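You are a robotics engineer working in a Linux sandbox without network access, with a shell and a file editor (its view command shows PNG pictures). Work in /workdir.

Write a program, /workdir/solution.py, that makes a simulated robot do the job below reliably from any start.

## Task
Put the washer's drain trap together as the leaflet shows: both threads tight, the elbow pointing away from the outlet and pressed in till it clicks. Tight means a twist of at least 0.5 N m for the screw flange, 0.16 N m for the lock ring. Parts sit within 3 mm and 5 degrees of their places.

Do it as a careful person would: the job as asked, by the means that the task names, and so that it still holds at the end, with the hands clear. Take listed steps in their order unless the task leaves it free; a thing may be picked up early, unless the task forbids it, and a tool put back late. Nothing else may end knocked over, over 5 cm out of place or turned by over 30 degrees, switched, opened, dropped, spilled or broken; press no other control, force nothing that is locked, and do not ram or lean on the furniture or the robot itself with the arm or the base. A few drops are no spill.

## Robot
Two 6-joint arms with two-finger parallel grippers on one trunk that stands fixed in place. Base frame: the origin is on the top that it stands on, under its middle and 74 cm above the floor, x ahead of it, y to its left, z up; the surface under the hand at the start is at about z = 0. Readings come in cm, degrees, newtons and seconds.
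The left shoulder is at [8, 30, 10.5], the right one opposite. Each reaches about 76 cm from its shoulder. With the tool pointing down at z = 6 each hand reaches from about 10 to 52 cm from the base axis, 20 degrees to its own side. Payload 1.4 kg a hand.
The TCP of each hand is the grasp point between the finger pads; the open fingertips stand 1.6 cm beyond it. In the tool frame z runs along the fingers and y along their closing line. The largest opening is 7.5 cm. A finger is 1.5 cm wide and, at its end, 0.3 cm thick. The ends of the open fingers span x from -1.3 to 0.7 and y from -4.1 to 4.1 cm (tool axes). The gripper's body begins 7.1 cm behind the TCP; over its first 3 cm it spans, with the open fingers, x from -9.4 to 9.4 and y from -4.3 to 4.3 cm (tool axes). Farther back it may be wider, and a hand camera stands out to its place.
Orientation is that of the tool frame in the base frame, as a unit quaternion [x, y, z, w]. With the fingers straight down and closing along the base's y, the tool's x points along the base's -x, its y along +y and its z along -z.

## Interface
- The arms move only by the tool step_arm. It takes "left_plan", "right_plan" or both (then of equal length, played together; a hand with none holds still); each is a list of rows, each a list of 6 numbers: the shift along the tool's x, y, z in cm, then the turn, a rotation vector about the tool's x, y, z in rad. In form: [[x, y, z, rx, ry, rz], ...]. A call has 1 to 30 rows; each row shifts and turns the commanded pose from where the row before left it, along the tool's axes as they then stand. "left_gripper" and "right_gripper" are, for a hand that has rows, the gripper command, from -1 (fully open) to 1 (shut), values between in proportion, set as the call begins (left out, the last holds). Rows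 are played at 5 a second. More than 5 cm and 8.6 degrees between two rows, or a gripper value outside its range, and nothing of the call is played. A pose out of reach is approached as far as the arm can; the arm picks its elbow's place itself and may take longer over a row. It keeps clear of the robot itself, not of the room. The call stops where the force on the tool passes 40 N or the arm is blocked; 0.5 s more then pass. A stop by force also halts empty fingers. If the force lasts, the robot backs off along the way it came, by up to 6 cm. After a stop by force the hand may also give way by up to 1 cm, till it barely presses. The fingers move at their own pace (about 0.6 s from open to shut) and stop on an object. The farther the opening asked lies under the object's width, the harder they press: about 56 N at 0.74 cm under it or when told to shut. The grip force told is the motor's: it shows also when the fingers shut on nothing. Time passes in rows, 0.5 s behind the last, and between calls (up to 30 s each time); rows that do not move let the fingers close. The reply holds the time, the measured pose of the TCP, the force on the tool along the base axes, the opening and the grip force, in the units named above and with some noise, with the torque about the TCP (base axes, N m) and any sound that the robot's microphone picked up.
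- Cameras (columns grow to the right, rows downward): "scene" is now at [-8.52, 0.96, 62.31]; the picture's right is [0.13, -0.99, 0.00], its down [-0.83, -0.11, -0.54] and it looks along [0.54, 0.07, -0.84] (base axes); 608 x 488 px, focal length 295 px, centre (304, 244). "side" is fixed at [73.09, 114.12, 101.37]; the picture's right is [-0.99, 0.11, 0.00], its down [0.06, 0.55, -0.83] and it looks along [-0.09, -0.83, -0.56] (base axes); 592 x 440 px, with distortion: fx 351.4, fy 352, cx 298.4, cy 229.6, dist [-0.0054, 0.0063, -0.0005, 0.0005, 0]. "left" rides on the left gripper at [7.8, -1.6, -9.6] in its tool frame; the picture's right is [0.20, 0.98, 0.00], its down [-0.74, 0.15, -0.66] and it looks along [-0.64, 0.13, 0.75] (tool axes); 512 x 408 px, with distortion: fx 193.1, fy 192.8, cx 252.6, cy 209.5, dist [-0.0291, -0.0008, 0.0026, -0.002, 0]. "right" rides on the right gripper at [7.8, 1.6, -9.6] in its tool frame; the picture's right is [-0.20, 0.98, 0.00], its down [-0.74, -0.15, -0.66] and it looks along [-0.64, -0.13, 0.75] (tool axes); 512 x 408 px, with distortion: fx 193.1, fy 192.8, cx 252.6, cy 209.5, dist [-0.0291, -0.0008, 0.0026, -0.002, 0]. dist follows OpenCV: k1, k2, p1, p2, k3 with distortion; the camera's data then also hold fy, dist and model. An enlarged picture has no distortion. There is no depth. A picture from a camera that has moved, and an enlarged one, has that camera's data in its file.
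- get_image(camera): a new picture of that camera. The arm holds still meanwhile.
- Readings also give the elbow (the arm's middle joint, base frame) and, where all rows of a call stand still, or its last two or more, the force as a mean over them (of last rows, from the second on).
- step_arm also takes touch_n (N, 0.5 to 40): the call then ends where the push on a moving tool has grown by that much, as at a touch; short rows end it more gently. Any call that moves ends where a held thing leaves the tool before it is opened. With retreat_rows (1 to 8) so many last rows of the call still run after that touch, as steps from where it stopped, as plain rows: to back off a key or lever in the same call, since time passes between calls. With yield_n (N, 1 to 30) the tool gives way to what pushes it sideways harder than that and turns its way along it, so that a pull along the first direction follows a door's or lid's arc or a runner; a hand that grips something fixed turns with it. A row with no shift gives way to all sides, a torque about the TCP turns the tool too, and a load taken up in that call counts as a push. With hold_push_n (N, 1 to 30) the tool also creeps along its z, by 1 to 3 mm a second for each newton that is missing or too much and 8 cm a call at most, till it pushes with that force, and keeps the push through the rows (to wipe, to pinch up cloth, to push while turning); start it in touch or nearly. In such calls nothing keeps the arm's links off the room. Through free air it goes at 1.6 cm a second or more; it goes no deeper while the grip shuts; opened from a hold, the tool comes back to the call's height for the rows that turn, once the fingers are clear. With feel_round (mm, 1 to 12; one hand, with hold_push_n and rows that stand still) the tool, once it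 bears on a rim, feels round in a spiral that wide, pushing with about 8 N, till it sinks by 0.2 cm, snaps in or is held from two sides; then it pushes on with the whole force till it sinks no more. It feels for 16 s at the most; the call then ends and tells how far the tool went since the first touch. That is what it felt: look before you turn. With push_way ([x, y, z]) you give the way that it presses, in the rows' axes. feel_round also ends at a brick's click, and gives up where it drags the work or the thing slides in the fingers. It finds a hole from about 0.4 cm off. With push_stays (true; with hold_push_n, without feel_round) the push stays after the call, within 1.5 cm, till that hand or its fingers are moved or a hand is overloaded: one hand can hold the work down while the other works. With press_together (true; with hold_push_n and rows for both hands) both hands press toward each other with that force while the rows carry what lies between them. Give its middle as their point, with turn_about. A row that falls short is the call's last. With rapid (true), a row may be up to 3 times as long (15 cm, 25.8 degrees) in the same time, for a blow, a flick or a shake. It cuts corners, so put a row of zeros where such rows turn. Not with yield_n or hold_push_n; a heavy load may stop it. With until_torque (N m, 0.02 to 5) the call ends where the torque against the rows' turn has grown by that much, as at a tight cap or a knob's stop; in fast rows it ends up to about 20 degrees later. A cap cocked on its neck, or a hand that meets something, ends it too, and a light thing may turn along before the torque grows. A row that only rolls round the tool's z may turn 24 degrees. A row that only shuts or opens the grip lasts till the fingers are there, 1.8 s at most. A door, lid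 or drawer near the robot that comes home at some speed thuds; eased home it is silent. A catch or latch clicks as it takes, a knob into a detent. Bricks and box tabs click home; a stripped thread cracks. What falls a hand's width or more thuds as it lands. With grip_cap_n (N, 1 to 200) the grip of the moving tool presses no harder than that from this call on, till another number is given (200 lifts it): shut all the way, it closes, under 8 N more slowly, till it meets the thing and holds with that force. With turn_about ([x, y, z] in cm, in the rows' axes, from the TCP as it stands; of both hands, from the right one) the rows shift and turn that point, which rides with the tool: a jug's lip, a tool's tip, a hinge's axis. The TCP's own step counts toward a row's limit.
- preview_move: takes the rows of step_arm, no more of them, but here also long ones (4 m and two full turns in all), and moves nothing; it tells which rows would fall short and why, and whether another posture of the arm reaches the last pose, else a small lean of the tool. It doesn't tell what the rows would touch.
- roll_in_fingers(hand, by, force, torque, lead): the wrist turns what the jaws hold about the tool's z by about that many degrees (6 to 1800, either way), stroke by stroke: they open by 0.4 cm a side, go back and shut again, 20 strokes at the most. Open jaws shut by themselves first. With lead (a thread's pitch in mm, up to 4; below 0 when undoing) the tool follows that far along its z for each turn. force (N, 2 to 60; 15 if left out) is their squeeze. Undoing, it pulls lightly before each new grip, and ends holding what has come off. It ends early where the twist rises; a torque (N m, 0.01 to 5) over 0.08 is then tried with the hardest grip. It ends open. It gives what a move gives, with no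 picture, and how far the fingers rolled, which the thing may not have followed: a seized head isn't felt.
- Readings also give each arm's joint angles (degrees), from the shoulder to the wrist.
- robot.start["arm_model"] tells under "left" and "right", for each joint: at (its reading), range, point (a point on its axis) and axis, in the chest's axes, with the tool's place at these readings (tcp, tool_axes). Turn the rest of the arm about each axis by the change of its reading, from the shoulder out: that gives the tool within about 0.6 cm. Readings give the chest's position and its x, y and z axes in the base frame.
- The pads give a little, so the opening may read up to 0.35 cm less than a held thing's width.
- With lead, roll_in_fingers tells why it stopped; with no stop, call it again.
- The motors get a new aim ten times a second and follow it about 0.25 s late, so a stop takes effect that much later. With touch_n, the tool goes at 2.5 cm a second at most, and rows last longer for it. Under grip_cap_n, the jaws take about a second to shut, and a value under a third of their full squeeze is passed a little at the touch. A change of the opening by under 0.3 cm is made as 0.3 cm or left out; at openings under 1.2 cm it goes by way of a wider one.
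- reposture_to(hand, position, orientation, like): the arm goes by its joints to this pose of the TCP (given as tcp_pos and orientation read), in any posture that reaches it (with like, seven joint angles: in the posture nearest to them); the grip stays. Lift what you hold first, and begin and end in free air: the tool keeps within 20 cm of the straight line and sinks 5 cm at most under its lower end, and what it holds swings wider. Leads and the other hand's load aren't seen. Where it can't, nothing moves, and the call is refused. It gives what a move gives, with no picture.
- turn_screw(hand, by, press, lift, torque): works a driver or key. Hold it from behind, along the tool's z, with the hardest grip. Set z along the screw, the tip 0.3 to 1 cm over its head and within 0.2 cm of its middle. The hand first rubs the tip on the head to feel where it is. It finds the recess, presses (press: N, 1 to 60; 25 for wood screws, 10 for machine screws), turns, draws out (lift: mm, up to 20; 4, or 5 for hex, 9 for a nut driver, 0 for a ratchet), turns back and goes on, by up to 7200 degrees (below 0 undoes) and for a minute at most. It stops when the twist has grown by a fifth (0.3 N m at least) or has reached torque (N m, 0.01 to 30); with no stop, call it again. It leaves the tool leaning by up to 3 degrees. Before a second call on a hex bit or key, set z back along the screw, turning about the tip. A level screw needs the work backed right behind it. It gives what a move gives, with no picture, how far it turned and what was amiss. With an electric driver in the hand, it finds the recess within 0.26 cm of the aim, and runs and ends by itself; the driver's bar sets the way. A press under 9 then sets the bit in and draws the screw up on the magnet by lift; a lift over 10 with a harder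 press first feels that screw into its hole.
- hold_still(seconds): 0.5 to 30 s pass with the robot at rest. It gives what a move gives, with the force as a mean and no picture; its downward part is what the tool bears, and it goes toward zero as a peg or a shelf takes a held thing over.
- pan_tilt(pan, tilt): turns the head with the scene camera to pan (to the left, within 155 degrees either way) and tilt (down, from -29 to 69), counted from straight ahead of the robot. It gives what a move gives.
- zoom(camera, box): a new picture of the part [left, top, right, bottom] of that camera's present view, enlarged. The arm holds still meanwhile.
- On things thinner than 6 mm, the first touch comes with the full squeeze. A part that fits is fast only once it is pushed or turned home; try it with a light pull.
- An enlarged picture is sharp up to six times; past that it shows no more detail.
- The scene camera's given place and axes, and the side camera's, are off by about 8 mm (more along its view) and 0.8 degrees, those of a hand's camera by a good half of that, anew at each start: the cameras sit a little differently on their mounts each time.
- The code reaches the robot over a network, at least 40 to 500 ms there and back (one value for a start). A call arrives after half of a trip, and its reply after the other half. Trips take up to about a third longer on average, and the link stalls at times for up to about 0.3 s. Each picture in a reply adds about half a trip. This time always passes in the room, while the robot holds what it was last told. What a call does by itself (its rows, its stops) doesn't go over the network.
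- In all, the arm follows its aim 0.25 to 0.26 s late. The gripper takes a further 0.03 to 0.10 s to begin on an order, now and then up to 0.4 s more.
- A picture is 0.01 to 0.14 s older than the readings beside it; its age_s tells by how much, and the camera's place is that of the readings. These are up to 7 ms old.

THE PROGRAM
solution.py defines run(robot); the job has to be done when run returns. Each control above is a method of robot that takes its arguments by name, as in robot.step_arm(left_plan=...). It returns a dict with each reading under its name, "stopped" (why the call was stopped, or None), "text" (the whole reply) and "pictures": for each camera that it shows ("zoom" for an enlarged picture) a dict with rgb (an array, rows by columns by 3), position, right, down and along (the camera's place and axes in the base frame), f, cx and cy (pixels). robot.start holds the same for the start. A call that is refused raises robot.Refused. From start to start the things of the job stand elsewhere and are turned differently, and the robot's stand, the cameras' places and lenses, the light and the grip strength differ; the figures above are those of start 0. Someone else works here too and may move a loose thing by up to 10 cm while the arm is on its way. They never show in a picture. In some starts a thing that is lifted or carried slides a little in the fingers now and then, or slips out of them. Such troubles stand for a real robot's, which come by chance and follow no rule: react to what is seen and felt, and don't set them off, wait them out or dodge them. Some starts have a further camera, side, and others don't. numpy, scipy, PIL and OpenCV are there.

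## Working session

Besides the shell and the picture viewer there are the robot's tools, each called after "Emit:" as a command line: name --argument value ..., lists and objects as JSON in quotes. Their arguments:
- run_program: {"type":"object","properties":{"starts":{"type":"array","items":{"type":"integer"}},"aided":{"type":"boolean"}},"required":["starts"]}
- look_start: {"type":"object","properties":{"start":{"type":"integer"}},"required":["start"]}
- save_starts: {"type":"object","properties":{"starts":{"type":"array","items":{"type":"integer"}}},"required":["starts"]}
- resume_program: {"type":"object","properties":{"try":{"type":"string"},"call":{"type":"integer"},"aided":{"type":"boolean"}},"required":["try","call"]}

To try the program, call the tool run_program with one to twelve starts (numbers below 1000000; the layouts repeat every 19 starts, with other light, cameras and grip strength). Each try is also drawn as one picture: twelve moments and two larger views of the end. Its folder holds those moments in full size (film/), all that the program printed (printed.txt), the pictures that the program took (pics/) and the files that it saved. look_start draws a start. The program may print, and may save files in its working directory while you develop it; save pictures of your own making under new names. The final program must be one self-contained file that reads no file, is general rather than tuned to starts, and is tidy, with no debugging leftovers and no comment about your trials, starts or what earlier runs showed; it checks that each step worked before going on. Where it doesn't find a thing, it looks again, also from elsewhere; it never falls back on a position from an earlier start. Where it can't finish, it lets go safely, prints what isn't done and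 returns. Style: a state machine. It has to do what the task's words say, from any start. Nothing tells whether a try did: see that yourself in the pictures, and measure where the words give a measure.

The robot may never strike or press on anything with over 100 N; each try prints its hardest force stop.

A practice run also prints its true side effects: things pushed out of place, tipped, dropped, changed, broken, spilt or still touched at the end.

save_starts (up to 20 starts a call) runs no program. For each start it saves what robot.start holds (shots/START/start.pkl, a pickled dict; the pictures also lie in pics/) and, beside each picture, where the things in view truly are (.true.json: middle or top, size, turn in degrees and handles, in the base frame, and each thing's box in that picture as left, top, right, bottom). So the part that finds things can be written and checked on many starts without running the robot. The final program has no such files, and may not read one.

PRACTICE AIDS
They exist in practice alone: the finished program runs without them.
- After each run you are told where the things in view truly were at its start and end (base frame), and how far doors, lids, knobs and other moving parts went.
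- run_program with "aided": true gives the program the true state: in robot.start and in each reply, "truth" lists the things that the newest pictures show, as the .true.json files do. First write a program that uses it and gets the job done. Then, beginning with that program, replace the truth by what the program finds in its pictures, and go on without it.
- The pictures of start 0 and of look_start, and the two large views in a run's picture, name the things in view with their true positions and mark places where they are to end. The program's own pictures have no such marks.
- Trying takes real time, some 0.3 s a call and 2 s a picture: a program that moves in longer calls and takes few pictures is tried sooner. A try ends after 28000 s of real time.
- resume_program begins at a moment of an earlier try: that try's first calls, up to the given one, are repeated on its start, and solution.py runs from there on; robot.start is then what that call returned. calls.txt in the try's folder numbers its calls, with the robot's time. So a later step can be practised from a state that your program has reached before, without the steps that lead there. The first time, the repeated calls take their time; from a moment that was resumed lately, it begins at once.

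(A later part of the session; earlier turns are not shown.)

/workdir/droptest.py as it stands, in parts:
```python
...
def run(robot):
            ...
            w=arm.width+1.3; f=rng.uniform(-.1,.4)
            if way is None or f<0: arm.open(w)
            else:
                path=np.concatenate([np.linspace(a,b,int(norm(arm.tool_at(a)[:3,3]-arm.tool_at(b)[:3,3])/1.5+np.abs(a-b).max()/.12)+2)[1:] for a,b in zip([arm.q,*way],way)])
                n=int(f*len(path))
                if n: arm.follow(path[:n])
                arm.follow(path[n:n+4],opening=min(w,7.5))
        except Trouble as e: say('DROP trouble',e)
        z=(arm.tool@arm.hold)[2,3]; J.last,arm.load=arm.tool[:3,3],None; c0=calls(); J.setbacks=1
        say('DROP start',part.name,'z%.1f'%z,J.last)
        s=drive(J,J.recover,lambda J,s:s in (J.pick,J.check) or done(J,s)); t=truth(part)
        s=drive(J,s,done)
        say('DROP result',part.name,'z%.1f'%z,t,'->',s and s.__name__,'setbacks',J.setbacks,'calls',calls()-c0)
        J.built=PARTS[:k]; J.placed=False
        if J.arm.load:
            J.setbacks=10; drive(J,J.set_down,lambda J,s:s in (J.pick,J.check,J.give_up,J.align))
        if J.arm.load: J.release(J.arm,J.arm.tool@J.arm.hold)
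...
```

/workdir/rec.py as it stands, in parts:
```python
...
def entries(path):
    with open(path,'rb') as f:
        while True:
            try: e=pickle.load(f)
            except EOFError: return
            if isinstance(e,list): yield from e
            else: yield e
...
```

Emit:
run_program --starts '[1,2,3,4,5,7,8,9,10,11,14,15]' --aided true

```text
start 1: the program ran to its end; ended at 1144 s after 839 calls; force stops 0; side effects: none; picture: runs/041_start1/film.png
truly, at the start (base frame, cm): water seal cup middle [44.3, -20.8, 3.7], turned 12.0 degrees; flange gasket middle [40.0, 18.0, 2.4], turned -90.0 degrees; odour pipe middle [41.3, -31.1, 5.6], turned 15.0 degrees; lint basket middle [15.0, 6.8, 2.7], turned 78.0 degrees; rubber bush middle [11.1, -0.9, 1.1], turned 92.0 degrees; screw flange middle [28.5, -25.8, 3.3], turned -90.0 degrees; lock ring middle [22.7, 21.5, 2.6], turned -70.0 degrees; hose elbow middle [18.2, -8.0, 1.6], turned 113.0 degrees; trap leaflet middle [60.7, -10.9, 13.3], turned -90.0 degrees; trap pot middle [36.5, -2.4, 5.5], turned -90.0 degrees; trap board middle [34.5, -3.0, 1.5], turned -90.0 degrees; yellow t-shirt middle [35.0, -58.1, 0.2], its own corners (two of the hem, then the upper outer ends) [[51.7, -35.0, 0.2], [18.4, -35.0, 0.2], [9.8, -69.6, 0.3], [60.2, -69.6, 0.3]], the middle of its top edge [35.0, -78.4, 0.2], 100% lying open; clothes tray middle [65.6, 7.2, -16.7], turned -90.0 degrees
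truly, at the end (base frame, cm): water seal cup middle [26.6, 12.3, 3.7], turned 91.0 degrees; flange gasket middle [40.7, 17.1, 2.4], turned -26.0 degrees; odour pipe middle [41.9, -18.6, 5.6], turned 42.0 degrees; lint basket middle [17.8, 2.8, 1.8], turned 130.0 degrees; rubber bush middle [14.8, -17.2, 1.1], turned 96.0 degrees; screw flange middle [28.4, -21.6, 3.3], turned -61.0 degrees; lock ring middle [25.6, 21.9, 2.6], turned -11.0 degrees; hose elbow middle [13.7, -5.1, 1.7], turned 66.0 degrees; trap pot middle [36.5, -2.4, 5.5], turned -90.0 degrees; trap board middle [34.5, -3.0, 1.5], turned -90.0 degrees; trap leaflet middle [60.7, -10.9, 13.3], turned -90.0 degrees; yellow t-shirt middle [35.0, -58.1, 0.2], its own corners (two of the hem, then the upper outer ends) [[51.7, -35.0, 0.2], [18.4, -35.0, 0.2], [9.8, -69.6, 0.3], [60.2, -69.6, 0.3]], the middle of its top edge [35.0, -78.4, 0.2], 100% lying open
Setback: no way to take the gasket.
Setback: no way to take the gasket.
Setback: no way to take the gasket.
Setback: the right hand lost what it held.
Setback: the right hand lost what it held.

start 2: the program ran to its end; ended at 1159 s after 719 calls; force stops 0; side effects: none; picture: runs/041_start2/film.png
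truly, at the start (base frame, cm): water seal cup middle [39.3, -16.1, 3.7], turned 78.0 degrees; flange gasket middle [40.0, 18.0, 2.4], turned -90.0 degrees; odour pipe middle [43.0, -27.5, 5.6], turned -89.0 degrees; lint basket middle [22.8, 9.2, 3.6], turned -26.0 degrees; rubber bush middle [17.8, -3.0, 1.1], turned -125.0 degrees; screw flange middle [28.5, -25.8, 3.3], turned -90.0 degrees; lock ring middle [26.5, 25.1, 2.6], turned 139.0 degrees; hose elbow middle [15.6, -13.4, 1.7], turned -74.0 degrees; trap pot middle [36.5, -2.4, 5.5], turned -90.0 degrees; trap board middle [34.5, -3.0, 1.5], turned -90.0 degrees; yellow t-shirt middle [35.0, -58.1, 0.2], its own corners (two of the hem, then the upper outer ends) [[51.7, -35.0, 0.2], [18.4, -35.0, 0.2], [9.8, -69.6, 0.3], [60.2, -69.6, 0.3]], the middle of its top edge [35.0, -78.4, 0.2], 100% lying open; trap leaflet middle [63.5, 2.4, 13.3], turned -95.0 degrees
truly, at the end (base frame, cm): water seal cup middle [42.3, -20.2, 3.7], turned 91.0 degrees; flange gasket middle [41.0, 17.4, 2.4], turned -46.0 degrees; odour pipe middle [14.2, 6.7, 4.7], turned 90.0 degrees; lint basket middle [16.7, -20.2, 2.7], turned -47.0 degrees; rubber bush middle [16.6, -2.2, 1.1], turned -119.0 degrees; screw flange middle [28.5, -20.1, 3.3], turned -106.0 degrees; lock ring middle [28.8, 17.3, 2.6], turned 88.0 degrees; hose elbow middle [13.6, -11.4, 1.7], turned 69.0 degrees; trap pot middle [36.5, -2.4, 5.5], turned -90.0 degrees; trap board middle [34.5, -3.0, 1.5], turned -90.0 degrees; yellow t-shirt middle [35.0, -58.1, 0.2], its own corners (two of the hem, then the upper outer ends) [[51.7, -35.0, 0.2], [18.4, -35.0, 0.2], [9.8, -69.6, 0.3], [60.2, -69.6, 0.3]], the middle of its top edge [35.0, -78.4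, 0.2], 100% lying open

start 3: the program ran to its end; ended at 2642 s after 1562 calls; force stops 0; side effects: none; picture: runs/041_start3/film.png
truly, at the start (base frame, cm): water seal cup middle [44.7, -8.7, 3.7], turned 51.0 degrees; flange gasket middle [40.0, 28.0, 2.4], turned -90.0 degrees; odour pipe middle [32.4, -8.1, 5.6], turned 96.0 degrees; lint basket middle [15.8, 18.5, 1.8], turned -94.0 degrees; rubber bush middle [18.2, 8.7, 1.1], turned 106.0 degrees; screw flange middle [20.0, -15.7, 3.2], turned 116.0 degrees; lock ring middle [19.7, 34.7, 2.3], turned 161.0 degrees; hose elbow middle [15.2, -0.5, 1.7], turned 28.0 degrees; yellow t-shirt middle [35.0, -48.1, 0.2], its own corners (two of the hem, then the upper outer ends) [[51.7, -25.0, 0.2], [18.4, -25.0, 0.2], [9.8, -59.6, 0.3], [60.2, -59.6, 0.3]], the middle of its top edge [35.0, -68.4, 0.2], 100% lying open; trap pot middle [36.5, 7.6, 5.5], turned -90.0 degrees; trap board middle [34.5, 7.0, 1.5], turned -90.0 degrees; trap leaflet middle [61.7, 14.8, 13.3], turned -90.0 degrees
truly, at the end (base frame, cm): water seal cup middle [42.3, -9.7, 3.7], turned -93.0 degrees; flange gasket middle [40.0, 27.2, 2.5], turned -96.0 degrees; odour pipe middle [31.7, -11.4, 5.6], turned 80.0 degrees; lint basket middle [23.4, 23.9, 3.6], turned 132.0 degrees; rubber bush middle [24.0, -5.4, 2.0], turned 112.0 degrees; screw flange middle [42.7, 19.3, 13.6], turned 102.0 degrees; lock ring middle [13.4, 2.2, 1.7], turned 123.0 degrees; hose elbow middle [13.9, -5.5, 1.7], turned 61.0 degrees; trap board middle [34.5, 7.0, 1.5], turned -90.0 degrees; trap pot middle [42.6, 20.0, 7.2], turned -83.0 degrees; trap leaflet middle [61.7, 14.8, 13.3], turned -90.0 degrees; yellow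 t-shirt middle [35.0, -48.1, 0.2], its own corners (two of the hem, then the upper outer ends) [[51.7, -25.0, 0.2], [18.4, -25.0, 0.2], [9.8, -59.6, 0.3], [60.2, -59.6, 0.3]], the middle of its top edge [35.0, -68.4, 0.2], 100% lying open
Setback: no room to set the flange down.
Setback: the gasket is not where it was.
Setback: the gasket was not found.
Setback: the gasket was not found.
Setback: the gasket was not found.
Setback: the gasket was not found.
Setback: the left arm cannot get there.
Setback: the left arm cannot get there.
Setback: the left arm cannot get there.
Setback: the lock ring is not where it was.
Setback: the left arm cannot get there.
Setback: the lock ring sits badly in the fingers.
Setback: the cup sits badly in the fingers.
Setback: the cup sits badly in the fingers.
Setback: the cup sits badly in the fingers.
Setback: the cup sits badly in the fingers.
Setback: the cup sits badly in the fingers.
Setback: the cup sits badly in the fingers.
Setback: the cup sits badly in the fingers.
Setback: the cup sits badly in the fingers.
Setback: the cup sits badly in the fingers.
Setback: the cup sits badly in the fingers.
Setback: the cup sits badly in the fingers.
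Setback: the cup sits badly in the fingers.
Setback: the cup sits badly in the fingers.
Setback: the cup sits badly in the fingers.
Setback: the fingers did not get round the cup.
Setback: the fingers did not get round the cup.

start 4: the program ran to its end; ended at 2589 s after 1613 calls; force stops 0; side effects: none; picture: runs/041_start4/film.png
truly, at the start (base frame, cm): water seal cup middle [45.6, -21.8, 3.7], turned 144.0 degrees; flange gasket middle [40.0, 13.0, 2.4], turned -90.0 degrees; odour pipe middle [46.8, -30.3, 5.6], turned -95.0 degrees; lint basket middle [17.3, -4.3, 2.7], turned -130.0 degrees; rubber bush middle [21.4, 3.2, 2.0], turned 67.0 degrees; screw flange middle [25.3, -30.7, 3.3], turned -132.0 degrees; hose elbow middle [15.5, -15.3, 1.7], turned 100.0 degrees; trap pot middle [36.5, -7.4, 5.5], turned -90.0 degrees; trap board middle [34.5, -8.0, 1.5], turned -90.0 degrees; trap leaflet middle [62.2, -15.6, 13.3], turned -88.0 degrees; yellow t-shirt middle [35.0, -63.1, 0.2], its own corners (two of the hem, then the upper outer ends) [[51.7, -40.0, 0.2], [18.4, -40.0, 0.2], [9.8, -74.6, 0.3], [60.2, -74.6, 0.3]], the middle of its top edge [35.0, -83.4, 0.2], 100% lying open
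truly, at the end (base frame, cm): water seal cup middle [40.7, -25.0, 3.7], turned 121.0 degrees; flange gasket middle [40.7, 12.6, 2.4], turned -80.0 degrees; odour pipe middle [51.5, -29.1, 4.6], turned -97.0 degrees; lint basket middle [16.4, -4.2, 2.7], turned 118.0 degrees; rubber bush middle [23.7, 2.0, 2.0], turned 84.0 degrees; screw flange middle [13.3, 6.5, 2.4], turned -11.0 degrees; lock ring middle [25.1, 11.1, 2.6], turned 15.0 degrees; hose elbow middle [27.5, 10.9, 5.6], turned -22.0 degrees; trap pot middle [36.5, -7.4, 5.5], turned -90.0 degrees; trap board middle [34.5, -8.0, 1.5], turned -90.0 degrees; trap leaflet middle [62.3, -15.5, 13.3], turned -88.0 degrees
Setback: the pipe was not found.
Setback: the pipe was not found.
Setback: the pipe was not found.
Setback: the pipe was not found.
Setback: no way to take the gasket.
Setback: no way to take the gasket.
Setback: the fingers did not take the elbow.
Setback: the elbow sits badly in the fingers.
Setback: no way to take the flange.
Setback: the right hand lost what it held.
Setback: no way to take the pipe.
Setback: the pipe was not found.
Setback: the pipe was not found.
Setback: the pipe was not found.
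Setback: the pipe was not found.

start 5: the program ran to its end; ended at 1664 s after 1083 calls; force stops 0; side effects: none; picture: runs/041_start5/film.png
truly, at the start (base frame, cm): water seal cup middle [39.8, -15.1, 3.7], turned 97.0 degrees; flange gasket middle [40.0, 23.0, 2.4], turned -90.0 degrees; odour pipe middle [34.7, -23.4, 5.6], turned -24.0 degrees; lint basket middle [15.0, 6.5, 2.7], turned -61.0 degrees; rubber bush middle [13.2, 15.6, 1.1], turned 67.0 degrees; screw flange middle [21.5, -19.7, 3.3], turned -56.0 degrees; lock ring middle [24.6, 22.8, 2.6], turned -175.0 degrees; hose elbow middle [20.5, -4.4, 2.5], turned 107.0 degrees; yellow t-shirt middle [35.0, -53.1, 0.2], its own corners (two of the hem, then the upper outer ends) [[51.7, -30.0, 0.2], [18.4, -30.0, 0.2], [9.8, -64.6, 0.3], [60.2, -64.6, 0.3]], the middle of its top edge [35.0, -73.4, 0.2], 100% lying open; trap pot middle [36.5, 2.6, 5.5], turned -90.0 degrees; trap board middle [34.5, 2.0, 1.5], turned -90.0 degrees; trap leaflet middle [62.7, 8.8, 13.3], turned -91.0 degrees
truly, at the end (base frame, cm): water seal cup middle [41.8, -15.1, 3.7], turned 140.0 degrees; flange gasket middle [40.7, 22.7, 2.4], turned -69.0 degrees; odour pipe middle [13.6, -4.8, 4.7], turned 151.0 degrees; lint basket middle [15.2, 3.8, 1.8], turned -78.0 degrees; rubber bush middle [24.1, 12.0, 2.0], turned -8.0 degrees; screw flange middle [30.0, -15.1, 3.3], turned -69.0 degrees; lock ring middle [26.9, 20.8, 2.6], turned 166.0 degrees; hose elbow middle [13.7, 11.4, 1.7], turned -66.0 degrees; trap board middle [34.5, 2.0, 1.5], turned -90.0 degrees; trap pot middle [36.5, 2.6, 5.5], turned -90.0 degrees
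Setback: the cup is not where it was.
Setback: the pipe sits badly in the fingers.
Setback: the pipe was not found.
Setback: the pipe was not found.
Setback: the fingers did not take the elbow.
Setback: the elbow sits badly in the fingers.
Setback: the fingers did not get round the cup.

start 7: the program ran to its end; ended at 1636 s after 944 calls; force stops 0; side effects: none; picture: runs/041_start7/film.png
truly, at the start (base frame, cm): water seal cup middle [42.5, -12.5, 3.7], turned -90.0 degrees; flange gasket middle [40.0, 23.0, 2.4], turned -90.0 degrees; odour pipe middle [37.4, -19.7, 5.6], turned 107.0 degrees; lint basket middle [15.6, 3.6, 2.7], turned 140.0 degrees; rubber bush middle [24.5, 6.0, 2.0], turned -90.0 degrees; screw flange middle [26.3, -19.4, 3.3], turned 101.0 degrees; lock ring middle [26.4, 22.4, 2.6], turned -173.0 degrees; hose elbow middle [15.8, -5.0, 1.7], turned 168.0 degrees; yellow t-shirt middle [35.0, -53.1, 0.2], its own corners (two of the hem, then the upper outer ends) [[51.7, -30.0, 0.2], [18.4, -30.0, 0.2], [9.8, -64.6, 0.3], [60.2, -64.6, 0.3]], the middle of its top edge [35.0, -73.4, 0.2], 100% lying open; trap pot middle [36.5, 2.6, 5.5], turned -90.0 degrees; trap board middle [34.5, 2.0, 1.5], turned -90.0 degrees; trap leaflet middle [65.4, -2.1, 13.3], turned -90.0 degrees; clip-on peg middle [27.0, 29.6, -29.5], turned -180.0 degrees; clip-on peg middle [27.0, 37.2, -29.5], turned -180.0 degrees; airer arm middle [41.8, 37.3, -32.0], turned 0.0 degrees; clip-on peg middle [27.0, 41.0, -29.5], turned -180.0 degrees
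truly, at the end (base frame, cm): water seal cup middle [43.6, -15.0, 3.7], turned -63.0 degrees; flange gasket middle [40.7, 22.5, 2.4], turned -66.0 degrees; odour pipe middle [13.6, 12.4, 4.7], turned -53.0 degrees; lint basket middle [16.8, 3.1, 1.8], turned -94.0 degrees; rubber bush middle [24.2, 13.4, 2.0], turned -50.0 degrees; screw flange middle [31.5, -15.3, 3.3], turned 92.0 degrees; lock ring middle [27.3, 21.0, 2.6], turned -174.0 degrees; hose elbow middle [13.4, -7.5, 1.7], turned 71.0 degrees; trap pot middle [36.5, 2.6, 5.5], turned -90.0 degrees; trap board middle [34.5, 2.0, 1.5], turned -90.0 degrees; yellow t-shirt middle [35.0, -53.1, 0.2], its own corners (two of the hem, then the upper outer ends) [[51.7, -30.0, 0.2], [18.4, -30.0, 0.2], [9.8, -64.6, 0.3], [60.2, -64.6, 0.3]], the middle of its top edge [35.0, -73.4, 0.2], 100% lying open
truly, parts that move: clip-on peg jaw turns from 0 (shut) to 30 (open) degrees: -0 at the start, -0 to -0 on the way, -0 at the end
Setback: the pipe sits badly in the fingers.
Setback: the pipe sits badly in the fingers.
Setback: the left hand lost what it held.
Setback: the pipe sits badly in the fingers.
Setback: the pipe sits badly in the fingers.

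start 8: the program ran to its end; ended at 1166 s after 792 calls; force stops 0; side effects: none; picture: runs/041_start8/film.png
truly, at the start (base frame, cm): water seal cup middle [45.8, -24.0, 3.7], turned 98.0 degrees; flange gasket middle [40.0, 18.0, 2.4], turned -90.0 degrees; odour pipe middle [32.9, -25.1, 5.6], turned 78.0 degrees; lint basket middle [10.3, 8.7, 2.7], turned 48.0 degrees; rubber bush middle [20.2, 0.6, 1.7], turned -112.0 degrees; screw flange middle [19.7, -26.3, 3.1], turned -156.0 degrees; lock ring middle [28.0, 23.7, 2.6], turned 41.0 degrees; hose elbow middle [24.5, -10.2, 3.9], turned -90.0 degrees; trap pot middle [36.5, -2.4, 5.5], turned -90.0 degrees; trap board middle [34.5, -3.0, 1.5], turned -90.0 degrees; yellow t-shirt middle [35.0, -58.1, 0.2], its own corners (two of the hem, then the upper outer ends) [[51.7, -35.0, 0.2], [18.4, -35.0, 0.2], [9.8, -69.6, 0.3], [60.2, -69.6, 0.3]], the middle of its top edge [35.0, -78.4, 0.2], 100% lying open; trap leaflet middle [61.5, 2.6, 13.3], turned -92.0 degrees
truly, at the end (base frame, cm): water seal cup middle [25.5, 11.5, 3.7], turned 169.0 degrees; flange gasket middle [13.6, -6.3, 0.3], turned -86.0 degrees; odour pipe middle [38.7, -18.3, 5.6], turned -135.0 degrees; lint basket middle [16.6, 3.8, 2.7], turned 33.0 degrees; rubber bush middle [13.5, -4.9, 1.1], turned -111.0 degrees; screw flange middle [28.6, -26.2, 3.3], turned -102.0 degrees; lock ring middle [27.2, 22.1, 2.6], turned 31.0 degrees; hose elbow middle [13.9, 12.0, 1.7], turned -55.0 degrees; trap pot middle [36.5, -2.4, 5.5], turned -90.0 degrees; trap board middle [34.5, -3.0, 1.5], turned -90.0 degrees; trap leaflet middle [61.5, 2.6, 13.3], turned -92.0 degrees; yellow t-shirt middle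 [35.0, -58.1, 0.2], its own corners (two of the hem, then the upper outer ends) [[51.7, -35.0, 0.2], [18.4, -35.0, 0.2], [9.8, -69.6, 0.3], [60.2, -69.6, 0.3]], the middle of its top edge [35.0, -78.4, 0.2], 100% lying open
Setback: the basket sits badly in the fingers.
Setback: the right arm cannot get there.
Setback: the right arm cannot get there.

start 9: the program ran to its end; ended at 1438 s after 957 calls; force stops 0; side effects: none; picture: runs/041_start9/film.png
truly, at the start (base frame, cm): water seal cup middle [41.3, -8.2, 3.7], turned 158.0 degrees; flange gasket middle [40.0, 28.0, 2.4], turned -90.0 degrees; odour pipe middle [38.7, -18.4, 5.6], turned -153.0 degrees; lint basket middle [15.4, 22.0, 1.8], turned -118.0 degrees; rubber bush middle [13.5, 11.8, 1.1], turned 104.0 degrees; screw flange middle [23.9, -14.5, 3.3], turned -149.0 degrees; lock ring middle [20.1, 33.0, 2.4], turned -153.0 degrees; hose elbow middle [14.8, 2.6, 1.7], turned 170.0 degrees; yellow t-shirt middle [35.0, -48.1, 0.2], its own corners (two of the hem, then the upper outer ends) [[51.7, -25.0, 0.2], [18.4, -25.0, 0.2], [9.8, -59.6, 0.3], [60.2, -59.6, 0.3]], the middle of its top edge [35.0, -68.4, 0.2], 100% lying open; trap pot middle [36.5, 7.6, 5.5], turned -90.0 degrees; trap board middle [34.5, 7.0, 1.5], turned -90.0 degrees; trap leaflet middle [63.7, 7.8, 13.3], turned -86.0 degrees
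truly, at the end (base frame, cm): water seal cup middle [25.6, 23.0, 3.7], turned -107.0 degrees; flange gasket middle [13.5, -8.4, 0.3], turned -61.0 degrees; odour pipe middle [40.9, -8.3, 5.6], turned -139.0 degrees; lint basket middle [11.3, 19.6, 1.8], turned 15.0 degrees; rubber bush middle [24.1, -5.1, 2.0], turned 117.0 degrees; screw flange middle [28.8, -16.0, 3.3], turned -162.0 degrees; lock ring middle [13.3, 11.1, 1.7], turned 150.0 degrees; hose elbow middle [17.0, 13.3, 1.7], turned 151.0 degrees; trap pot middle [36.5, 7.6, 5.5], turned -90.0 degrees; trap board middle [34.5, 7.0, 1.5], turned -90.0 degrees; trap leaflet middle [63.7, 7.8, 13.3], turned -86.0 degrees; yellow t-shirt middle [35.0, -48.1, 0.2], its own corners (two of the hem, then the upper outer ends) [[51.7, -25.0, 0.2], [18.4, -25.0, 0.2], [9.8, -59.6, 0.3], [60.2, -59.6, 0.3]], the middle of its top edge [35.0, -68.4, 0.2], 100% lying open
Setback: the bush sits badly in the fingers.
Setback: the bush sits badly in the fingers.
Setback: no free way for the left arm.
Setback: the bush sits badly in the fingers.
Setback: the bush is not in the fingers.
Setback: the bush sits badly in the fingers.
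Setback: the right arm cannot get there.
Setback: the basket sits badly in the fingers.
Setback: no way to take the elbow.
Setback: no way to take the elbow.
Setback: no room for the fingers at the elbow.
Setback: no way to take the elbow.
Setback: no way to take the elbow.
Setback: no way to take the elbow.
Setback: no way to take the elbow.
Setback: no way to take the elbow.
Setback: no way to take the elbow.
Setback: no way to take the elbow.
Setback: no way to take the elbow.
Setback: no way to take the elbow.
Setback: no way to take the elbow.
Setback: no way to take the elbow.
Setback: no way to take the elbow.
Setback: no way to take the elbow.

start 10: the program ran to its end; ended at 1259 s after 815 calls; force stops 0; side effects: none; picture: runs/041_start10/film.png
truly, at the start (base frame, cm): water seal cup middle [40.3, -18.4, 3.7], turned -52.0 degrees; flange gasket middle [40.0, 18.0, 2.4], turned -90.0 degrees; odour pipe middle [38.7, -27.5, 5.6], turned -151.0 degrees; lint basket middle [14.6, -1.5, 2.7], turned -119.0 degrees; rubber bush middle [24.1, 10.9, 2.0], turned -23.0 degrees; screw flange middle [25.0, -25.3, 3.3], turned 171.0 degrees; lock ring middle [25.8, 24.0, 2.6], turned 81.0 degrees; hose elbow middle [15.9, -11.9, 1.7], turned -113.0 degrees; trap pot middle [36.5, -2.4, 5.5], turned -90.0 degrees; trap board middle [34.5, -3.0, 1.5], turned -90.0 degrees; yellow t-shirt middle [35.0, -58.1, 0.2], its own corners (two of the hem, then the upper outer ends) [[51.7, -35.0, 0.2], [18.4, -35.0, 0.2], [9.8, -69.6, 0.3], [60.2, -69.6, 0.3]], the middle of its top edge [35.0, -78.4, 0.2], 100% lying open; trap leaflet middle [62.2, 3.6, 13.3], turned -90.0 degrees; folded green t-shirt middle [65.9, 7.5, -14.4], turned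 1.0 degrees; folded blue t-shirt middle [65.6, 7.3, -16.5], turned -1.0 degrees; clothes tray middle [65.6, 7.2, -16.7], turned -90.0 degrees
truly, at the end (base frame, cm): water seal cup middle [37.4, -20.0, 3.7], turned -84.0 degrees; flange gasket middle [40.7, 17.4, 2.4], turned -173.0 degrees; odour pipe middle [13.8, 5.9, 4.7], turned 33.0 degrees; lint basket middle [17.1, 17.8, 1.8], turned 144.0 degrees; rubber bush middle [24.3, 7.1, 2.0], turned -25.0 degrees; screw flange middle [28.1, -26.0, 3.3], turned 132.0 degrees; lock ring middle [27.5, 15.9, 2.6], turned 75.0 degrees; hose elbow middle [13.4, -9.4, 1.7], turned 64.0 degrees; trap pot middle [36.5, -2.4, 5.5], turned -90.0 degrees; trap board middle [34.5, -3.0, 1.5], turned -90.0 degrees; yellow t-shirt middle [35.0, -58.1, 0.2], its own corners (two of the hem, then the upper outer ends) [[51.7, -35.0, 0.2], [18.4, -35.0, 0.2], [9.8, -69.6, 0.3], [60.2, -69.6, 0.3]], the middle of its top edge [35.0, -78.4, 0.2], 100% lying open
Setback: no room for the fingers at the elbow.
Setback: the elbow sits badly in the fingers.
Setback: the pipe sits badly in the fingers.
Setback: the pipe sits badly in the fingers.

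start 11: the program ran to its end; ended at 1324 s after 813 calls; force stops 0; side effects: none; picture: runs/041_start11/film.png
truly, at the start (base frame, cm): water seal cup middle [42.5, -17.5, 3.7], turned -90.0 degrees; flange gasket middle [40.0, 18.0, 2.4], turned -90.0 degrees; odour pipe middle [42.9, -27.4, 5.6], turned -84.0 degrees; lint basket middle [12.7, -3.0, 2.7], turned 107.0 degrees; rubber bush middle [24.5, 1.0, 2.0], turned -90.0 degrees; screw flange middle [29.7, -24.8, 3.3], turned -166.0 degrees; lock ring middle [24.9, 19.2, 2.6], turned -19.0 degrees; hose elbow middle [17.6, -12.1, 1.9], turned 175.0 degrees; trap pot middle [36.5, -2.4, 5.5], turned -90.0 degrees; trap board middle [34.5, -3.0, 1.5], turned -90.0 degrees; yellow t-shirt middle [35.0, -58.1, 0.2], its own corners (two of the hem, then the upper outer ends) [[51.7, -35.0, 0.2], [18.4, -35.0, 0.2], [9.8, -69.6, 0.3], [60.2, -69.6, 0.3]], the middle of its top edge [35.0, -78.4, 0.2], 100% lying open; trap leaflet middle [64.2, -8.7, 13.3], turned -99.0 degrees
truly, at the end (base frame, cm): water seal cup middle [40.9, -19.8, 3.7], turned -53.0 degrees; flange gasket middle [40.5, 17.4, 2.4], turned -36.0 degrees; odour pipe middle [14.0, 7.8, 4.7], turned -22.0 degrees; lint basket middle [15.0, -6.9, 1.8], turned -87.0 degrees; rubber bush middle [24.2, 8.4, 2.0], turned -62.0 degrees; screw flange middle [28.5, -20.0, 3.3], turned -121.0 degrees; lock ring middle [26.7, 16.0, 2.6], turned 11.0 degrees; hose elbow middle [13.8, -11.0, 1.7], turned 54.0 degrees; trap pot middle [36.5, -2.4, 5.5], turned -90.0 degrees; trap board middle [34.5, -3.0, 1.5], turned -90.0 degrees; yellow t-shirt middle [35.0, -58.1, 0.2], its own corners (two of the hem, then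 the upper outer ends) [[51.7, -35.0, 0.2], [18.4, -35.0, 0.2], [9.8, -69.6, 0.3], [60.2, -69.6, 0.3]], the middle of its top edge [35.0, -78.4, 0.2], 100% lying open
Setback: the pipe sits badly in the fingers.
Setback: the gasket is not where it was.
Setback: no way to take the gasket.
Setback: the pipe sits badly in the fingers.

start 14: the program ran to its end; ended at 1963 s after 1213 calls; force stops 0; side effects: none; picture: runs/041_start14/film.png
truly, at the start (base frame, cm): water seal cup middle [39.6, -7.2, 3.7], turned 122.0 degrees; flange gasket middle [35.0, 28.0, 2.4], turned -90.0 degrees; odour pipe middle [42.5, -20.3, 5.6], turned -90.0 degrees; lint basket middle [7.3, 15.1, 2.7], turned -136.0 degrees; rubber bush middle [9.7, 7.7, 1.1], turned -69.0 degrees; screw flange middle [23.5, -15.8, 3.3], turned -90.0 degrees; lock ring middle [22.8, 34.5, 2.6], turned -24.0 degrees; hose elbow middle [19.5, -0.2, 3.9], turned -90.0 degrees; yellow t-shirt middle [30.0, -48.1, 0.2], its own corners (two of the hem, then the upper outer ends) [[46.7, -25.0, 0.2], [13.4, -25.0, 0.2], [4.8, -59.6, 0.3], [55.2, -59.6, 0.3]], the middle of its top edge [30.0, -68.4, 0.2], 100% lying open; trap pot middle [31.5, 7.6, 5.5], turned -90.0 degrees; trap leaflet middle [60.1, 13.9, 13.3], turned -96.0 degrees; trap board middle [29.5, 7.0, 1.5], turned -90.0 degrees; clothes tray middle [60.6, 17.2, -16.7], turned -90.0 degrees
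truly, at the end (base frame, cm): water seal cup middle [36.8, -10.1, 3.7], turned 107.0 degrees; flange gasket middle [35.7, 27.2, 2.4], turned 48.0 degrees; odour pipe middle [47.6, -20.1, 2.1], turned -90.0 degrees; lint basket middle [10.2, 12.8, 2.7], turned -132.0 degrees; rubber bush middle [18.9, 17.0, 2.0], turned -32.0 degrees; screw flange middle [24.8, -10.2, 3.3], turned -77.0 degrees; lock ring middle [22.1, 24.2, 2.6], turned -48.0 degrees; hose elbow middle [9.1, -11.3, 1.7], turned 76.0 degrees; trap pot middle [31.2, 7.1, 5.5], turned -89.0 degrees; trap board middle [29.2, 6.5, 1.5], turned -89.0 degrees; trap leaflet middle [60.1, 13.9, 13.3], turned -96.0 degrees
Setback: the right hand lost what it held.
Setback: the pipe was not found.
Setback: the pipe was not found.
Setback: the pipe was not found.
Setback: the pipe was not found.
Setback: no way to take the gasket.
Setback: no way to take the gasket.
Setback: no way to take the pipe.
Setback: the pipe was not found.
Setback: the pipe was not found.
Setback: the pipe was not found.
Setback: the pipe was not found.

start 15: the program ran to its end; ended at 2661 s after 1367 calls; force stops 0; side effects: none; picture: runs/041_start15/film.png
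truly, at the start (base frame, cm): water seal cup middle [42.5, -17.5, 3.7], turned -90.0 degrees; flange gasket middle [40.0, 18.0, 2.4], turned -90.0 degrees; odour pipe middle [47.0, -25.8, 5.6], turned 113.0 degrees; lint basket middle [12.1, 12.1, 2.7], turned 163.0 degrees; rubber bush middle [13.3, -1.6, 1.1], turned 34.0 degrees; screw flange middle [32.2, -21.5, 3.3], turned 177.0 degrees; lock ring middle [22.1, 17.6, 2.6], turned 155.0 degrees; hose elbow middle [19.5, -17.8, 2.3], turned -115.0 degrees; trap pot middle [36.5, -2.4, 5.5], turned -90.0 degrees; trap board middle [34.5, -3.0, 1.5], turned -90.0 degrees; yellow t-shirt middle [35.0, -58.1, 0.2], its own corners (two of the hem, then the upper outer ends) [[51.7, -35.0, 0.2], [18.4, -35.0, 0.2], [9.8, -69.6, 0.3], [60.2, -69.6, 0.3]], the middle of its top edge [35.0, -78.4, 0.2], 100% lying open; trap leaflet middle [65.6, -1.2, 13.3], turned -96.0 degrees
truly, at the end (base frame, cm): water seal cup middle [15.3, -9.5, 2.8], turned -14.0 degrees; flange gasket middle [40.0, 18.0, 2.4], turned -90.0 degrees; odour pipe middle [36.2, -3.0, 8.2], turned 124.0 degrees; lint basket middle [15.0, 6.8, 2.7], turned -94.0 degrees; rubber bush middle [13.3, -1.6, 1.1], turned 34.0 degrees; screw flange middle [29.8, -23.0, 3.3], turned 51.0 degrees; lock ring middle [22.1, 17.6, 2.6], turned 155.0 degrees; hose elbow middle [21.8, -38.8, 2.0], turned -170.0 degrees; trap pot middle [36.5, -2.4, 5.5], turned -90.0 degrees; trap board middle [34.5, -3.0, 1.5], turned -90.0 degrees; yellow t-shirt middle [35.0, -58.2, 0.2], its own corners (two of the hem, then the upper outer ends) [[51.6, -34.9, 0.2], [18.4, -35.2, 0.5], [9.8, -69.6, 0.3], [60.2, -69.6, 0.3]], the middle of its top edge [35.0, -78.4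, 0.2], 100% lying open
e pipe down.
Setback: the basket sits badly in the fingers.
Setback: the basket sits badly in the fingers.
Setback: the basket sits badly in the fingers.
Setback: the basket sits badly in the fingers.
Setback: the basket sits badly in the fingers.
Setback: the basket sits badly in the fingers.
Setback: the basket sits badly in the fingers.
Setback: the basket sits badly in the fingers.
Setback: the basket sits badly in the fingers.
Setback: the basket sits badly in the fingers.
Setback: the basket sits badly in the fingers.
Setback: the basket sits badly in the fingers.
Setback: the basket sits badly in the fingers.
Setback: the basket sits badly in the fingers.
Setback: the basket sits badly in the fingers.
Setback: the basket sits badly in the fingers.
Setback: the fingers did not take the elbow.
Setback: the elbow sits badly in the fingers.
Setback: no room to set the elbow down.
Setback: the elbow sits badly in the fingers.
Setback: no room to set the elbow down.
Setback: the elbow sits badly in the fingers.
Setback: no room to set the elbow down.
Setback: no room to set the elbow down.
Setback: no room to set the elbow down.
Setback: no room to set the elbow down.
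Setback: no room to set the elbow down.
Setback: no room to set the elbow down.
Setback: no room to set the elbow down.
Setback: no room to set the elbow down.
Setback: no room to set the elbow down.
Setback: no room to set the elbow down.
Setback: no room to set the elbow down.
Setback: no room to set the elbow down.
Setback: no room to set the elbow down.
Setback: no room to set the elbow down.
Setback: no room to set the elbow down.
Setback: no room to set the elbow down.
Setback: no room to set the elbow down.
Setback: no room to set the elbow down.
Setback: the flange sits badly in the fingers.
Setback: the flange sits badly in the fingers.
Setback: the flange sits badly in the fingers.
Setback: the flange sits badly in the fingers.
Setback: the flange sits badly in the fingers.
Setback: the flange sits badly in the fingers.
Setback: the flange sits badly in the fingers.
Setback: the flange sits badly in the fingers.
Setback: the flange sits badly in the fingers.
Setback: the flange sits badly in the fingers.
Setback: the flange sits badly in the fingers.
Setback: the flange sits badly in the fingers.
Setback: the flange sits badly in the fingers.
Setback: the flange sits badly in the fingers.
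Setback: the flange sits badly in the fingers.
Setback: the flange sits badly in the fingers.
```

```bash
cd /workdir; for s in 1 2 3 4 5 7 8 9 10 11 14 15; do grep -h "^DROP result\|^DROP.*not picked\|^DROP trouble" runs/041_start$s/out.txt | sed "s/^DROP result/$s/; s/TRUE //; s/setbacks/sb/; s/calls/c/; s/ y[-0-9.]* / /" ; done | sort -k2,2 -s | cut -c1-100
```

```text
1 basket z11.8 [-20.9   5.4   1.8] t80 -> align sb 3 c 98
2 basket z4.7 [-13.8  12.3   3.6] t0 -> align sb 1 c 31
3 basket z8.9 [-12.8  11.3   2.7] t80 -> align sb 1 c 29
4 basket z7.9 [-16.    7.2   2.5] t57 -> align sb 1 c 32
5 basket z7.2 [-21.2   8.9   1.9] t81 -> align sb 1 c 31
7 basket z10.2 [-19.9  -0.1   1.8] t80 -> align sb 1 c 29
8 basket z7.8 [-29.4  14.    1.8] t80 -> align sb 2 c 56
9 basket z4.9 [-23.8  17.7   2.1] t129 -> align sb 2 c 67
10 basket z10.3 [-20.2  -1.3   1.8] t80 -> align sb 1 c 36
11 basket z8.8 [-21.   -3.3   1.8] t80 -> align sb 1 c 31
14 basket z7.9 [-20.5   3.8   1.8] t80 -> align sb 1 c 39
15 basket z3.5 [-25.3  11.6   1.8] t80 -> give_up sb 17 c 465
1 bush z6.2 [-25.1   2.6   1.1] t0 -> align sb 1 c 30
2 bush z9.7 [-14.2   1.5   2. ] t0 -> align sb 1 c 28
3 bush z9.3 [-18.7   0.7   1.1] t0 -> align sb 2 c 55
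4 bush z4.6 [-15.2  11.    2. ] t0 -> align sb 1 c 30
5 bush z3.6 [-23.6  14.    1.1] t0 -> align sb 1 c 27
7 bush z4.5 [-12.1   4.2   2. ] t0 -> align sb 1 c 33
8 bush z10.0 [-11.7   3.    2. ] t0 -> align sb 1 c 30
9 bush z10.6 [-16.9   7.7   1.7] t165 -> align sb 7 c 124
10 bush z4.4 [-12.6  14.1   2. ] t0 -> align sb 1 c 28
11 bush z4.3 [-12.2   3.7   2. ] t0 -> align sb 1 c 28
14 bush z9.7 [-17.7  -0.4   1.1] t0 -> align sb 1 c 26
1 cup z9.9 [  8.9 -17.6   3.7] t0 -> align sb 1 c 51
1 cup z10.7 [-7.4 11.6  3.7] t0 -> align sb 1 c 36
2 cup z8.1 [  2.6 -13.1   3.7] t0 -> align sb 1 c 28
2 cup z7.5 [  2.9 -16.1   3.7] t0 -> align sb 1 c 37
3 cup z4.2 [  8.  -15.8   3.7] t0 -> align sb 1 c 32
3 cup z4.1 [  5.5 -16.9   3.7] t0 -> give_up sb 17 c 517
4 cup z13.9 [ -2.8 -17.1   3.7] t0 -> align sb 1 c 27
4 cup z12.7 [  0.  -12.2   3.7] t0 -> align sb 1 c 34
5 cup z12.9 [  4.7 -16.8   3.7] t0 -> align sb 2 c 59
5 cup z4.2 [  3.9 -17.3   3.7] t0 -> align sb 1 c 37
7 cup z13.2 [  7.5 -13.4   3.7] t0 -> align sb 1 c 33
7 cup z11.5 [  6.7 -12.1   3.7] t0 -> align sb 1 c 26
8 cup z7.5 [  8.7 -20.4   4.5] t24 -> align sb 1 c 38
8 cup z4.2 [-6.2 12.3  3.7] t0 -> align sb 1 c 27
9 cup z13.3 [  5.9 -11.9   3.7] t0 -> align sb 1 c 43
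9 cup z4.6 [-11.   14.6   3.7] t0 -> align sb 1 c 32
10 cup z12.2 [  5.1 -12.1   3.7] t0 -> align sb 1 c 38
10 cup z9.8 [ -0.1 -15.4   3.7] t0 -> align sb 1 c 37
11 cup z4.0 [  5.8 -14.7   3.7] t0 -> align sb 1 c 28
11 cup z13.7 [  2.5 -12.    3.7] t0 -> align sb 1 c 35
14 cup z12.7 [  7.9 -11.5   3.7] t0 -> align sb 1 c 34
14 cup z11.5 [  5.7 -14.    3.7] t0 -> align sb 1 c 31
15 cup z11.5 [  7.3 -13.9   3.7] t0 -> align sb 1 c 33
1 elbow z9.7 [-18.4   0.    1.7] t91 -> align sb 1 c 29
2 elbow z11.1 [-12.6  -0.3   2.6] t96 -> align sb 1 c 34
3 elbow z11.6 [-16.7  -5.6   2.7] t93 -> align sb 1 c 58
4 elbow z13.6 [-11.1   7.8   2.6] t97 -> align sb 3 c 83
5 elbow z6.0 [-16.1  -6.8   2.5] t90 -> align sb 3 c 96
7 elbow z5.9 [-20.6  -7.2   1.7] t97 -> align sb 1 c 32
8 elbow z10.9 [-9.2 -8.7  2.7] t66 -> align sb 1 c 36
9 elbow z8.1 [-19.5   6.3   1.7] t97 -> give_up sb 17 c 145
10 elbow z6.6 [-24.  -15.3   1.7] t97 -> align sb 3 c 83
11 elbow z5.8 [-20.5  -7.3   1.7] t97 -> align sb 1 c 34
14 elbow z10.9 [-14.8  -9.6   2.1] t76 -> align sb 1 c 28
15 elbow z7.1 [-18.  -16.5   1.9] t103 -> give_up sb 17 c 54
1 flange z4.1 [ -8.2 -23.1   3.3] t0 -> align sb 1 c 51
2 flange z4.1 [ -8.1 -22.8   3.3] t0 -> align sb 1 c 39
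3 flange z4.5 [-16.7 -23.    3.1] t10 -> align sb 1 c 39
4 flange z3.0 [-12.  -22.6   3.3] t0 -> align sb 2 c 55
5 flange z8.9 [-13.4 -19.8   3.3] t0 -> align sb 1 c 27
7 flange z7.1 [-10.3 -21.3   3.3] t0 -> align sb 1 c 30
8 flange z8.5 [-17.3 -22.3   3. ] t9 -> align sb 1 c 28
9 flange z12.7 [-10.6 -17.    3.3] t0 -> align sb 1 c 29
10 flange z4.3 [-12.  -22.5   3.3] t0 -> align sb 1 c 26
11 flange z4.4 [ -7.4 -22.    3.3] t0 -> align sb 1 c 31
14 flange z10.0 [ -5.1 -18.9   3.3] t0 -> align sb 1 c 28
15 flange z4.2 [ -4.7 -18.6   3.3] t0 -> give_up sb 17 c 464
1 gasket z11.9 [ 5.8 14.4  2.6] t2 -> align sb 4 c 52
2 gasket z10.5 [ 7.3 19.2  2.1] t10 -> align sb 1 c 28
DROP gasket not picked
4 gasket z13.4 [ 5.2 14.8  2.1] t9 -> align sb 1 c 93
5 gasket z7.9 [ 3.9 21.1  2.4] t0 -> align sb 1 c 30
7 gasket z11.5 [ 5.7 13.9  2.6] t2 -> align sb 1 c 31
8 gasket z10.0 [ 3.6 21.1  2.4] t0 -> align sb 1 c 29
9 gasket z14.6 [ 5.8 18.8  2.1] t9 -> align sb 1 c 26
10 gasket z10.1 [ 3.5 19.3  2.4] t0 -> align sb 1 c 33
11 gasket z12.1 [ 4.9 14.8  2.1] t9 -> align sb 3 c 47
14 gasket z13.5 [ 4.  16.1  2.2] t10 -> align sb 1 c 26
1 lock ring z9.5 [-12.9  22.9   2.6] t0 -> align sb 1 c 33
2 lock ring z4.6 [-10.3  28.    2.6] t0 -> align sb 1 c 34
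3 lock ring z4.8 [-18.   27.5   2.2] t10 -> align sb 2 c 66
4 lock ring z10.1 [-16.   16.    2.5] t17 -> align sb 1 c 34
5 lock ring z8.3 [-11.1  20.5   2.6] t0 -> align sb 1 c 27
7 lock ring z11.9 [-5.7 15.7  2.6] t0 -> align sb 1 c 38
8 lock ring z12.6 [-3.  19.3  3.2] t13 -> align sb 1 c 27
9 lock ring z7.4 [-8.1 23.5  2.6] t0 -> align sb 1 c 32
10 lock ring z11.9 [-6.1 22.   2.6] t0 -> align sb 1 c 27
11 lock ring z4.3 [-11.7  22.4   2.6] t0 -> align sb 1 c 27
14 lock ring z9.0 [-6.3 25.6  2.6] t0 -> align sb 1 c 33
1 pipe z10.6 [  5.9 -17.9   5.6] t0 -> align sb 1 c 26
1 pipe z3.9 [  2.  -15.8   5.6] t0 -> align sb 1 c 31
2 pipe z8.3 [  6.5 -24.5   5.6] t0 -> align sb 1 c 32
2 pipe z11.0 [-23.8   9.4   2.2] t87 -> align sb 1 c 31
3 pipe z8.0 [ -4.3 -15.2   5.6] t0 -> align sb 1 c 32
4 pipe z14.1 [ 15.  -21.1   4.6] t45 -> give_up sb 21 c 310
DROP pipe not picked
5 pipe z12.5 [ -3.1 -23.7   3.1] t87 -> align sb 12 c 224
5 pipe z10.5 [-13.2 -10.1   5.6] t0 -> align sb 1 c 39
7 pipe z13.7 [  1.6 -15.1   5.6] t0 -> align sb 1 c 54
7 pipe z9.0 [-20.6  14.1   2.2] t87 -> align sb 6 c 179
8 pipe z11.9 [ -0.6 -14.6   5.6] t0 -> align sb 1 c 27
8 pipe z8.7 [ -6.5 -11.1   3.1] t87 -> align sb 1 c 30
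9 pipe z7.5 [  1.9 -25.1   5.6] t0 -> align sb 1 c 30
9 pipe z10.2 [  0.1 -15.8   5.6] t0 -> align sb 1 c 31
10 pipe z7.5 [  1.8 -24.5   5.6] t0 -> align sb 1 c 34
10 pipe z12.6 [-23.6   5.5   2.2] t87 -> align sb 3 c 88
11 pipe z9.3 [  9.8 -16.2   3.1] t87 -> align sb 2 c 64
11 pipe z8.2 [-21.2   5.2   2.2] t87 -> align sb 2 c 70
DROP pipe not picked
DROP pipe not picked
15 pipe z9.8 [  9.2 -15.4   5.6] t0 -> align sb 2 c 56
```

```bash
cd /workdir; n=$(grep -n "lost what" runs/041_start14/out.txt | head -1 | cut -d: -f1); sed -n "$((n-8)),$((n+22))p" runs/041_start14/out.txt | cut -c1-210; python - <<'E'
import sys; sys.path[:0]=['/workdir']
import rec
last=None
for i,e in enumerate(rec.entries('/workdir/runs/041_start14/log.pkl')):
    if isinstance(e[2],dict):
        for t in e[2].get('truth') or []:
            if t['name']=='trap board' and t['centre']!=last: print(i,e[0],t['centre']); last=t['centre']
E
```

```text
  #145 r n1  tool(10.35 -27.48 10.71 t143.6@19 y19) w6.29 g0 F[1.5 1.1 0.6] M[0.02 0.   0.02] 
  #146 r n1  tool(10.35 -27.49 10.69 t143.7@19 y18) w6.29 g0 F[-0.1 -0.7  0. ] M[ 0.04 -0.05  0.  ] 
  #147 r n1  tool(10.35 -27.48 10.69 t143.7@19 y18) w6.29 g0 F[-0.3 -0.3 -0.6] M[ 0.03 -0.05  0.01] 
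  #148 r n1  tool(10.35 -27.47 10.69 t143.7@19 y18) w6.29 g0 F[ 0.1 -0.6 -0.7] M[ 0.01 -0.08 -0.01] 
  #149 r n1  tool(10.35 -27.47 10.69 t143.7@19 y18) w6.29 g0 F[ 2.2  1.2 -0.1] M[ 0.01 -0.04  0.01] 
  #150 r n1  tool(10.29 -27.52 10.65 t143.9@19 y18) w6.29 g0 F[ 0.8 -0.7 -0.8] M[ 0.06 -0.07  0.02] 
  #151 r n4 open0.0 {'grip_cap_n': 20} tool(10.21 -27.55 10.63 t144.0@19 y19) w4.75 g14 F[ 0.5  0.  -0.4] M[-0.01 -0.01 -0.01] 
  #152 r n2  tool(10.21 -27.55 10.63 t144.0@19 y19) w4.72 g18 F[ 0.2  0.4 -0.3] M[-0.03 -0.04 -0.03] 
PRINT Setback: the right hand lost what it held.
   at send:195 < send:20 < follow:229 < trace:247 < glide:253 < lift:271 < pick:116
== #153 pipe recover cpu35 wall399 t252
  #155 r n1  tool(10.14 -27.54 14.10 t144.0@19 y19) w0.73 g0 F[ 0.1  0.7 -1.4] M[ 0.   -0.01 -0.02] 
  #156 r n1 open1.7  tool(10.14 -27.55 14.12 t144.0@19 y18) w1.73 g0 F[0.6 0.5 0.2] M[ 0.02 -0.03 -0.01] 
  #157 r n6  tool(10.47 -27.45 18.18 t143.4@19 y18) w1.73 g0 F[-3.9 -1.3 -2.5] M[ 0.   -0.04  0.05] 
== #157 pipe find_again cpu35 wall404 t256
  #158 r n13  tool(5.69 -34.49 17.62 t149.5@43 y147) w1.73 g0 F[3.4 0.2 0.1] M[-0.12 -0.03 -0.03] 
  #160 r n6  tool(8.10 -28.69 16.40 t160.9@-1 y32) w1.73 g0 F[-3.6 -0.9 -3.2] M[ 0.08 -0.02 -0.05] 
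  #161 fit pipe v1 s0.16 e-7 sh1.00 (12.80 -27.55 0.65 t24.0@19 y112) c[ 14.61 -26.92   4.94] from(12.53 -27.46 1.41 t18.0@112 y-158) TRUE [ 16.1 -27.1   2.1] t87 y-90.0
  #161 fit pipe v1 s0.44 e10 sh1.00 (10.58 -26.99 4.49 t101.0@-2 y88) c[ 15.2  -27.12   3.6 ] from(9.91 -27.28 4.69 t105.0@-0 y90) TRUE [ 16.1 -27.1   2.1] t87 y-90.0
  #161 fit pipe v1 s0.18 e-4 sh0.99 (15.77 -26.36 9.43 t158.3@-160 y107) c[ 14.14 -26.94   5.06] from(11.83 -25.09 10.48 t162.0@-68 y-158) TRUE [ 16.1 -27.1   2.1] t87 y-90.0
  #162 r n3  tool(11.54 -21.50 17.39 t155.6@-13 y-5) w1.73 g0 F[-5.3 -1.7 -3.5] M[ 0.06 -0.07 -0.06] 
  #163 fit pipe v1 s0.16 e-9 sh1.00 (12.31 -27.51 1.61 t22.5@82 y180) c[ 12.55 -25.72   5.95] from(12.07 -27.26 1.41 t18.0@90 y180) TRUE [ 16.1 -27.1   2.1] t87 y-90.0
  #163 fit pipe v1 s0.43 e9 sh1.00 (10.45 -25.83 4.29 t98.2@-8 y80) c[ 15.06 -26.47   3.62] from(9.24 -26.14 4.69 t105.0@-0 y90) TRUE [ 16.1 -27.1   2.1] t87 y-90.0
  #163 fit pipe v1 s0.27 e1 sh0.94 (14.45 -24.16 9.06 t154.4@-103 y177) c[ 14.   -26.14   4.82] from(12.93 -24.93 9.65 t162.0@-68 y-158) TRUE [ 16.1 -27.1   2.1] t87 y-90.0
  #164 r n3  tool(6.14 -28.00 16.22 t165.4@-22 y-26) w1.73 g0 F[5.1 1.6 2.6] M[ 0.   -0.05 -0.08] 
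  #165 fit pipe v1 s0.16 e-10 sh0.98 (12.45 -27.27 1.45 t14.8@156 y-113) c[ 11.36 -26.78   5.99] from(12.62 -27.35 1.47 t18.0@157 y-113) TRUE [ 16.1 -27.1   2.1] t87 y-90.0
  #165 fit pipe v1 s0.44 e9 sh1.00 (9.72 -26.93 4.74 t102.4@-1 y88) c[ 14.31 -27.03   3.73] from(8.48 -27.38 4.69 t105.0@-0 y90) TRUE [ 16.1 -27.1   2.1] t87 y-90.0
  #165 fit pipe v1 s0.29 e2 sh0.94 (10.79 -24.88 10.13 t157.8@-46 y-137) c[ 12.02 -26.16   5.78] from(10.66 -26.28 10.55 t162.0@-23 y-113) TRUE [ 16.1 -27.1   2.1] t87 y-90.0
  #166 r n10  tool(-7.96 -43.49 29.95 t133.4@-21 y-25) w1.73 g0 F[0.8 1.1 2.4] M[-0.02 -0.03 -0.07] 
  #167 l n24  tool(-14.50 10.66 17.55 t157.8@-71 y11) w7.51 g0 F[ 2.9 -0.5  3. ] M[-0.04 -0.07  0.1 ] 
  #170 l n9  tool(-6.37 21.31 19.14 t151.7@2 y100) w7.51 g0 F[-2.3 -0.2 -3.6] M[-0.01  0.08 -0.11] 
0 start [29.5, 7.0, 1.5]
465 step_arm [29.2, 6.5, 1.5]
```

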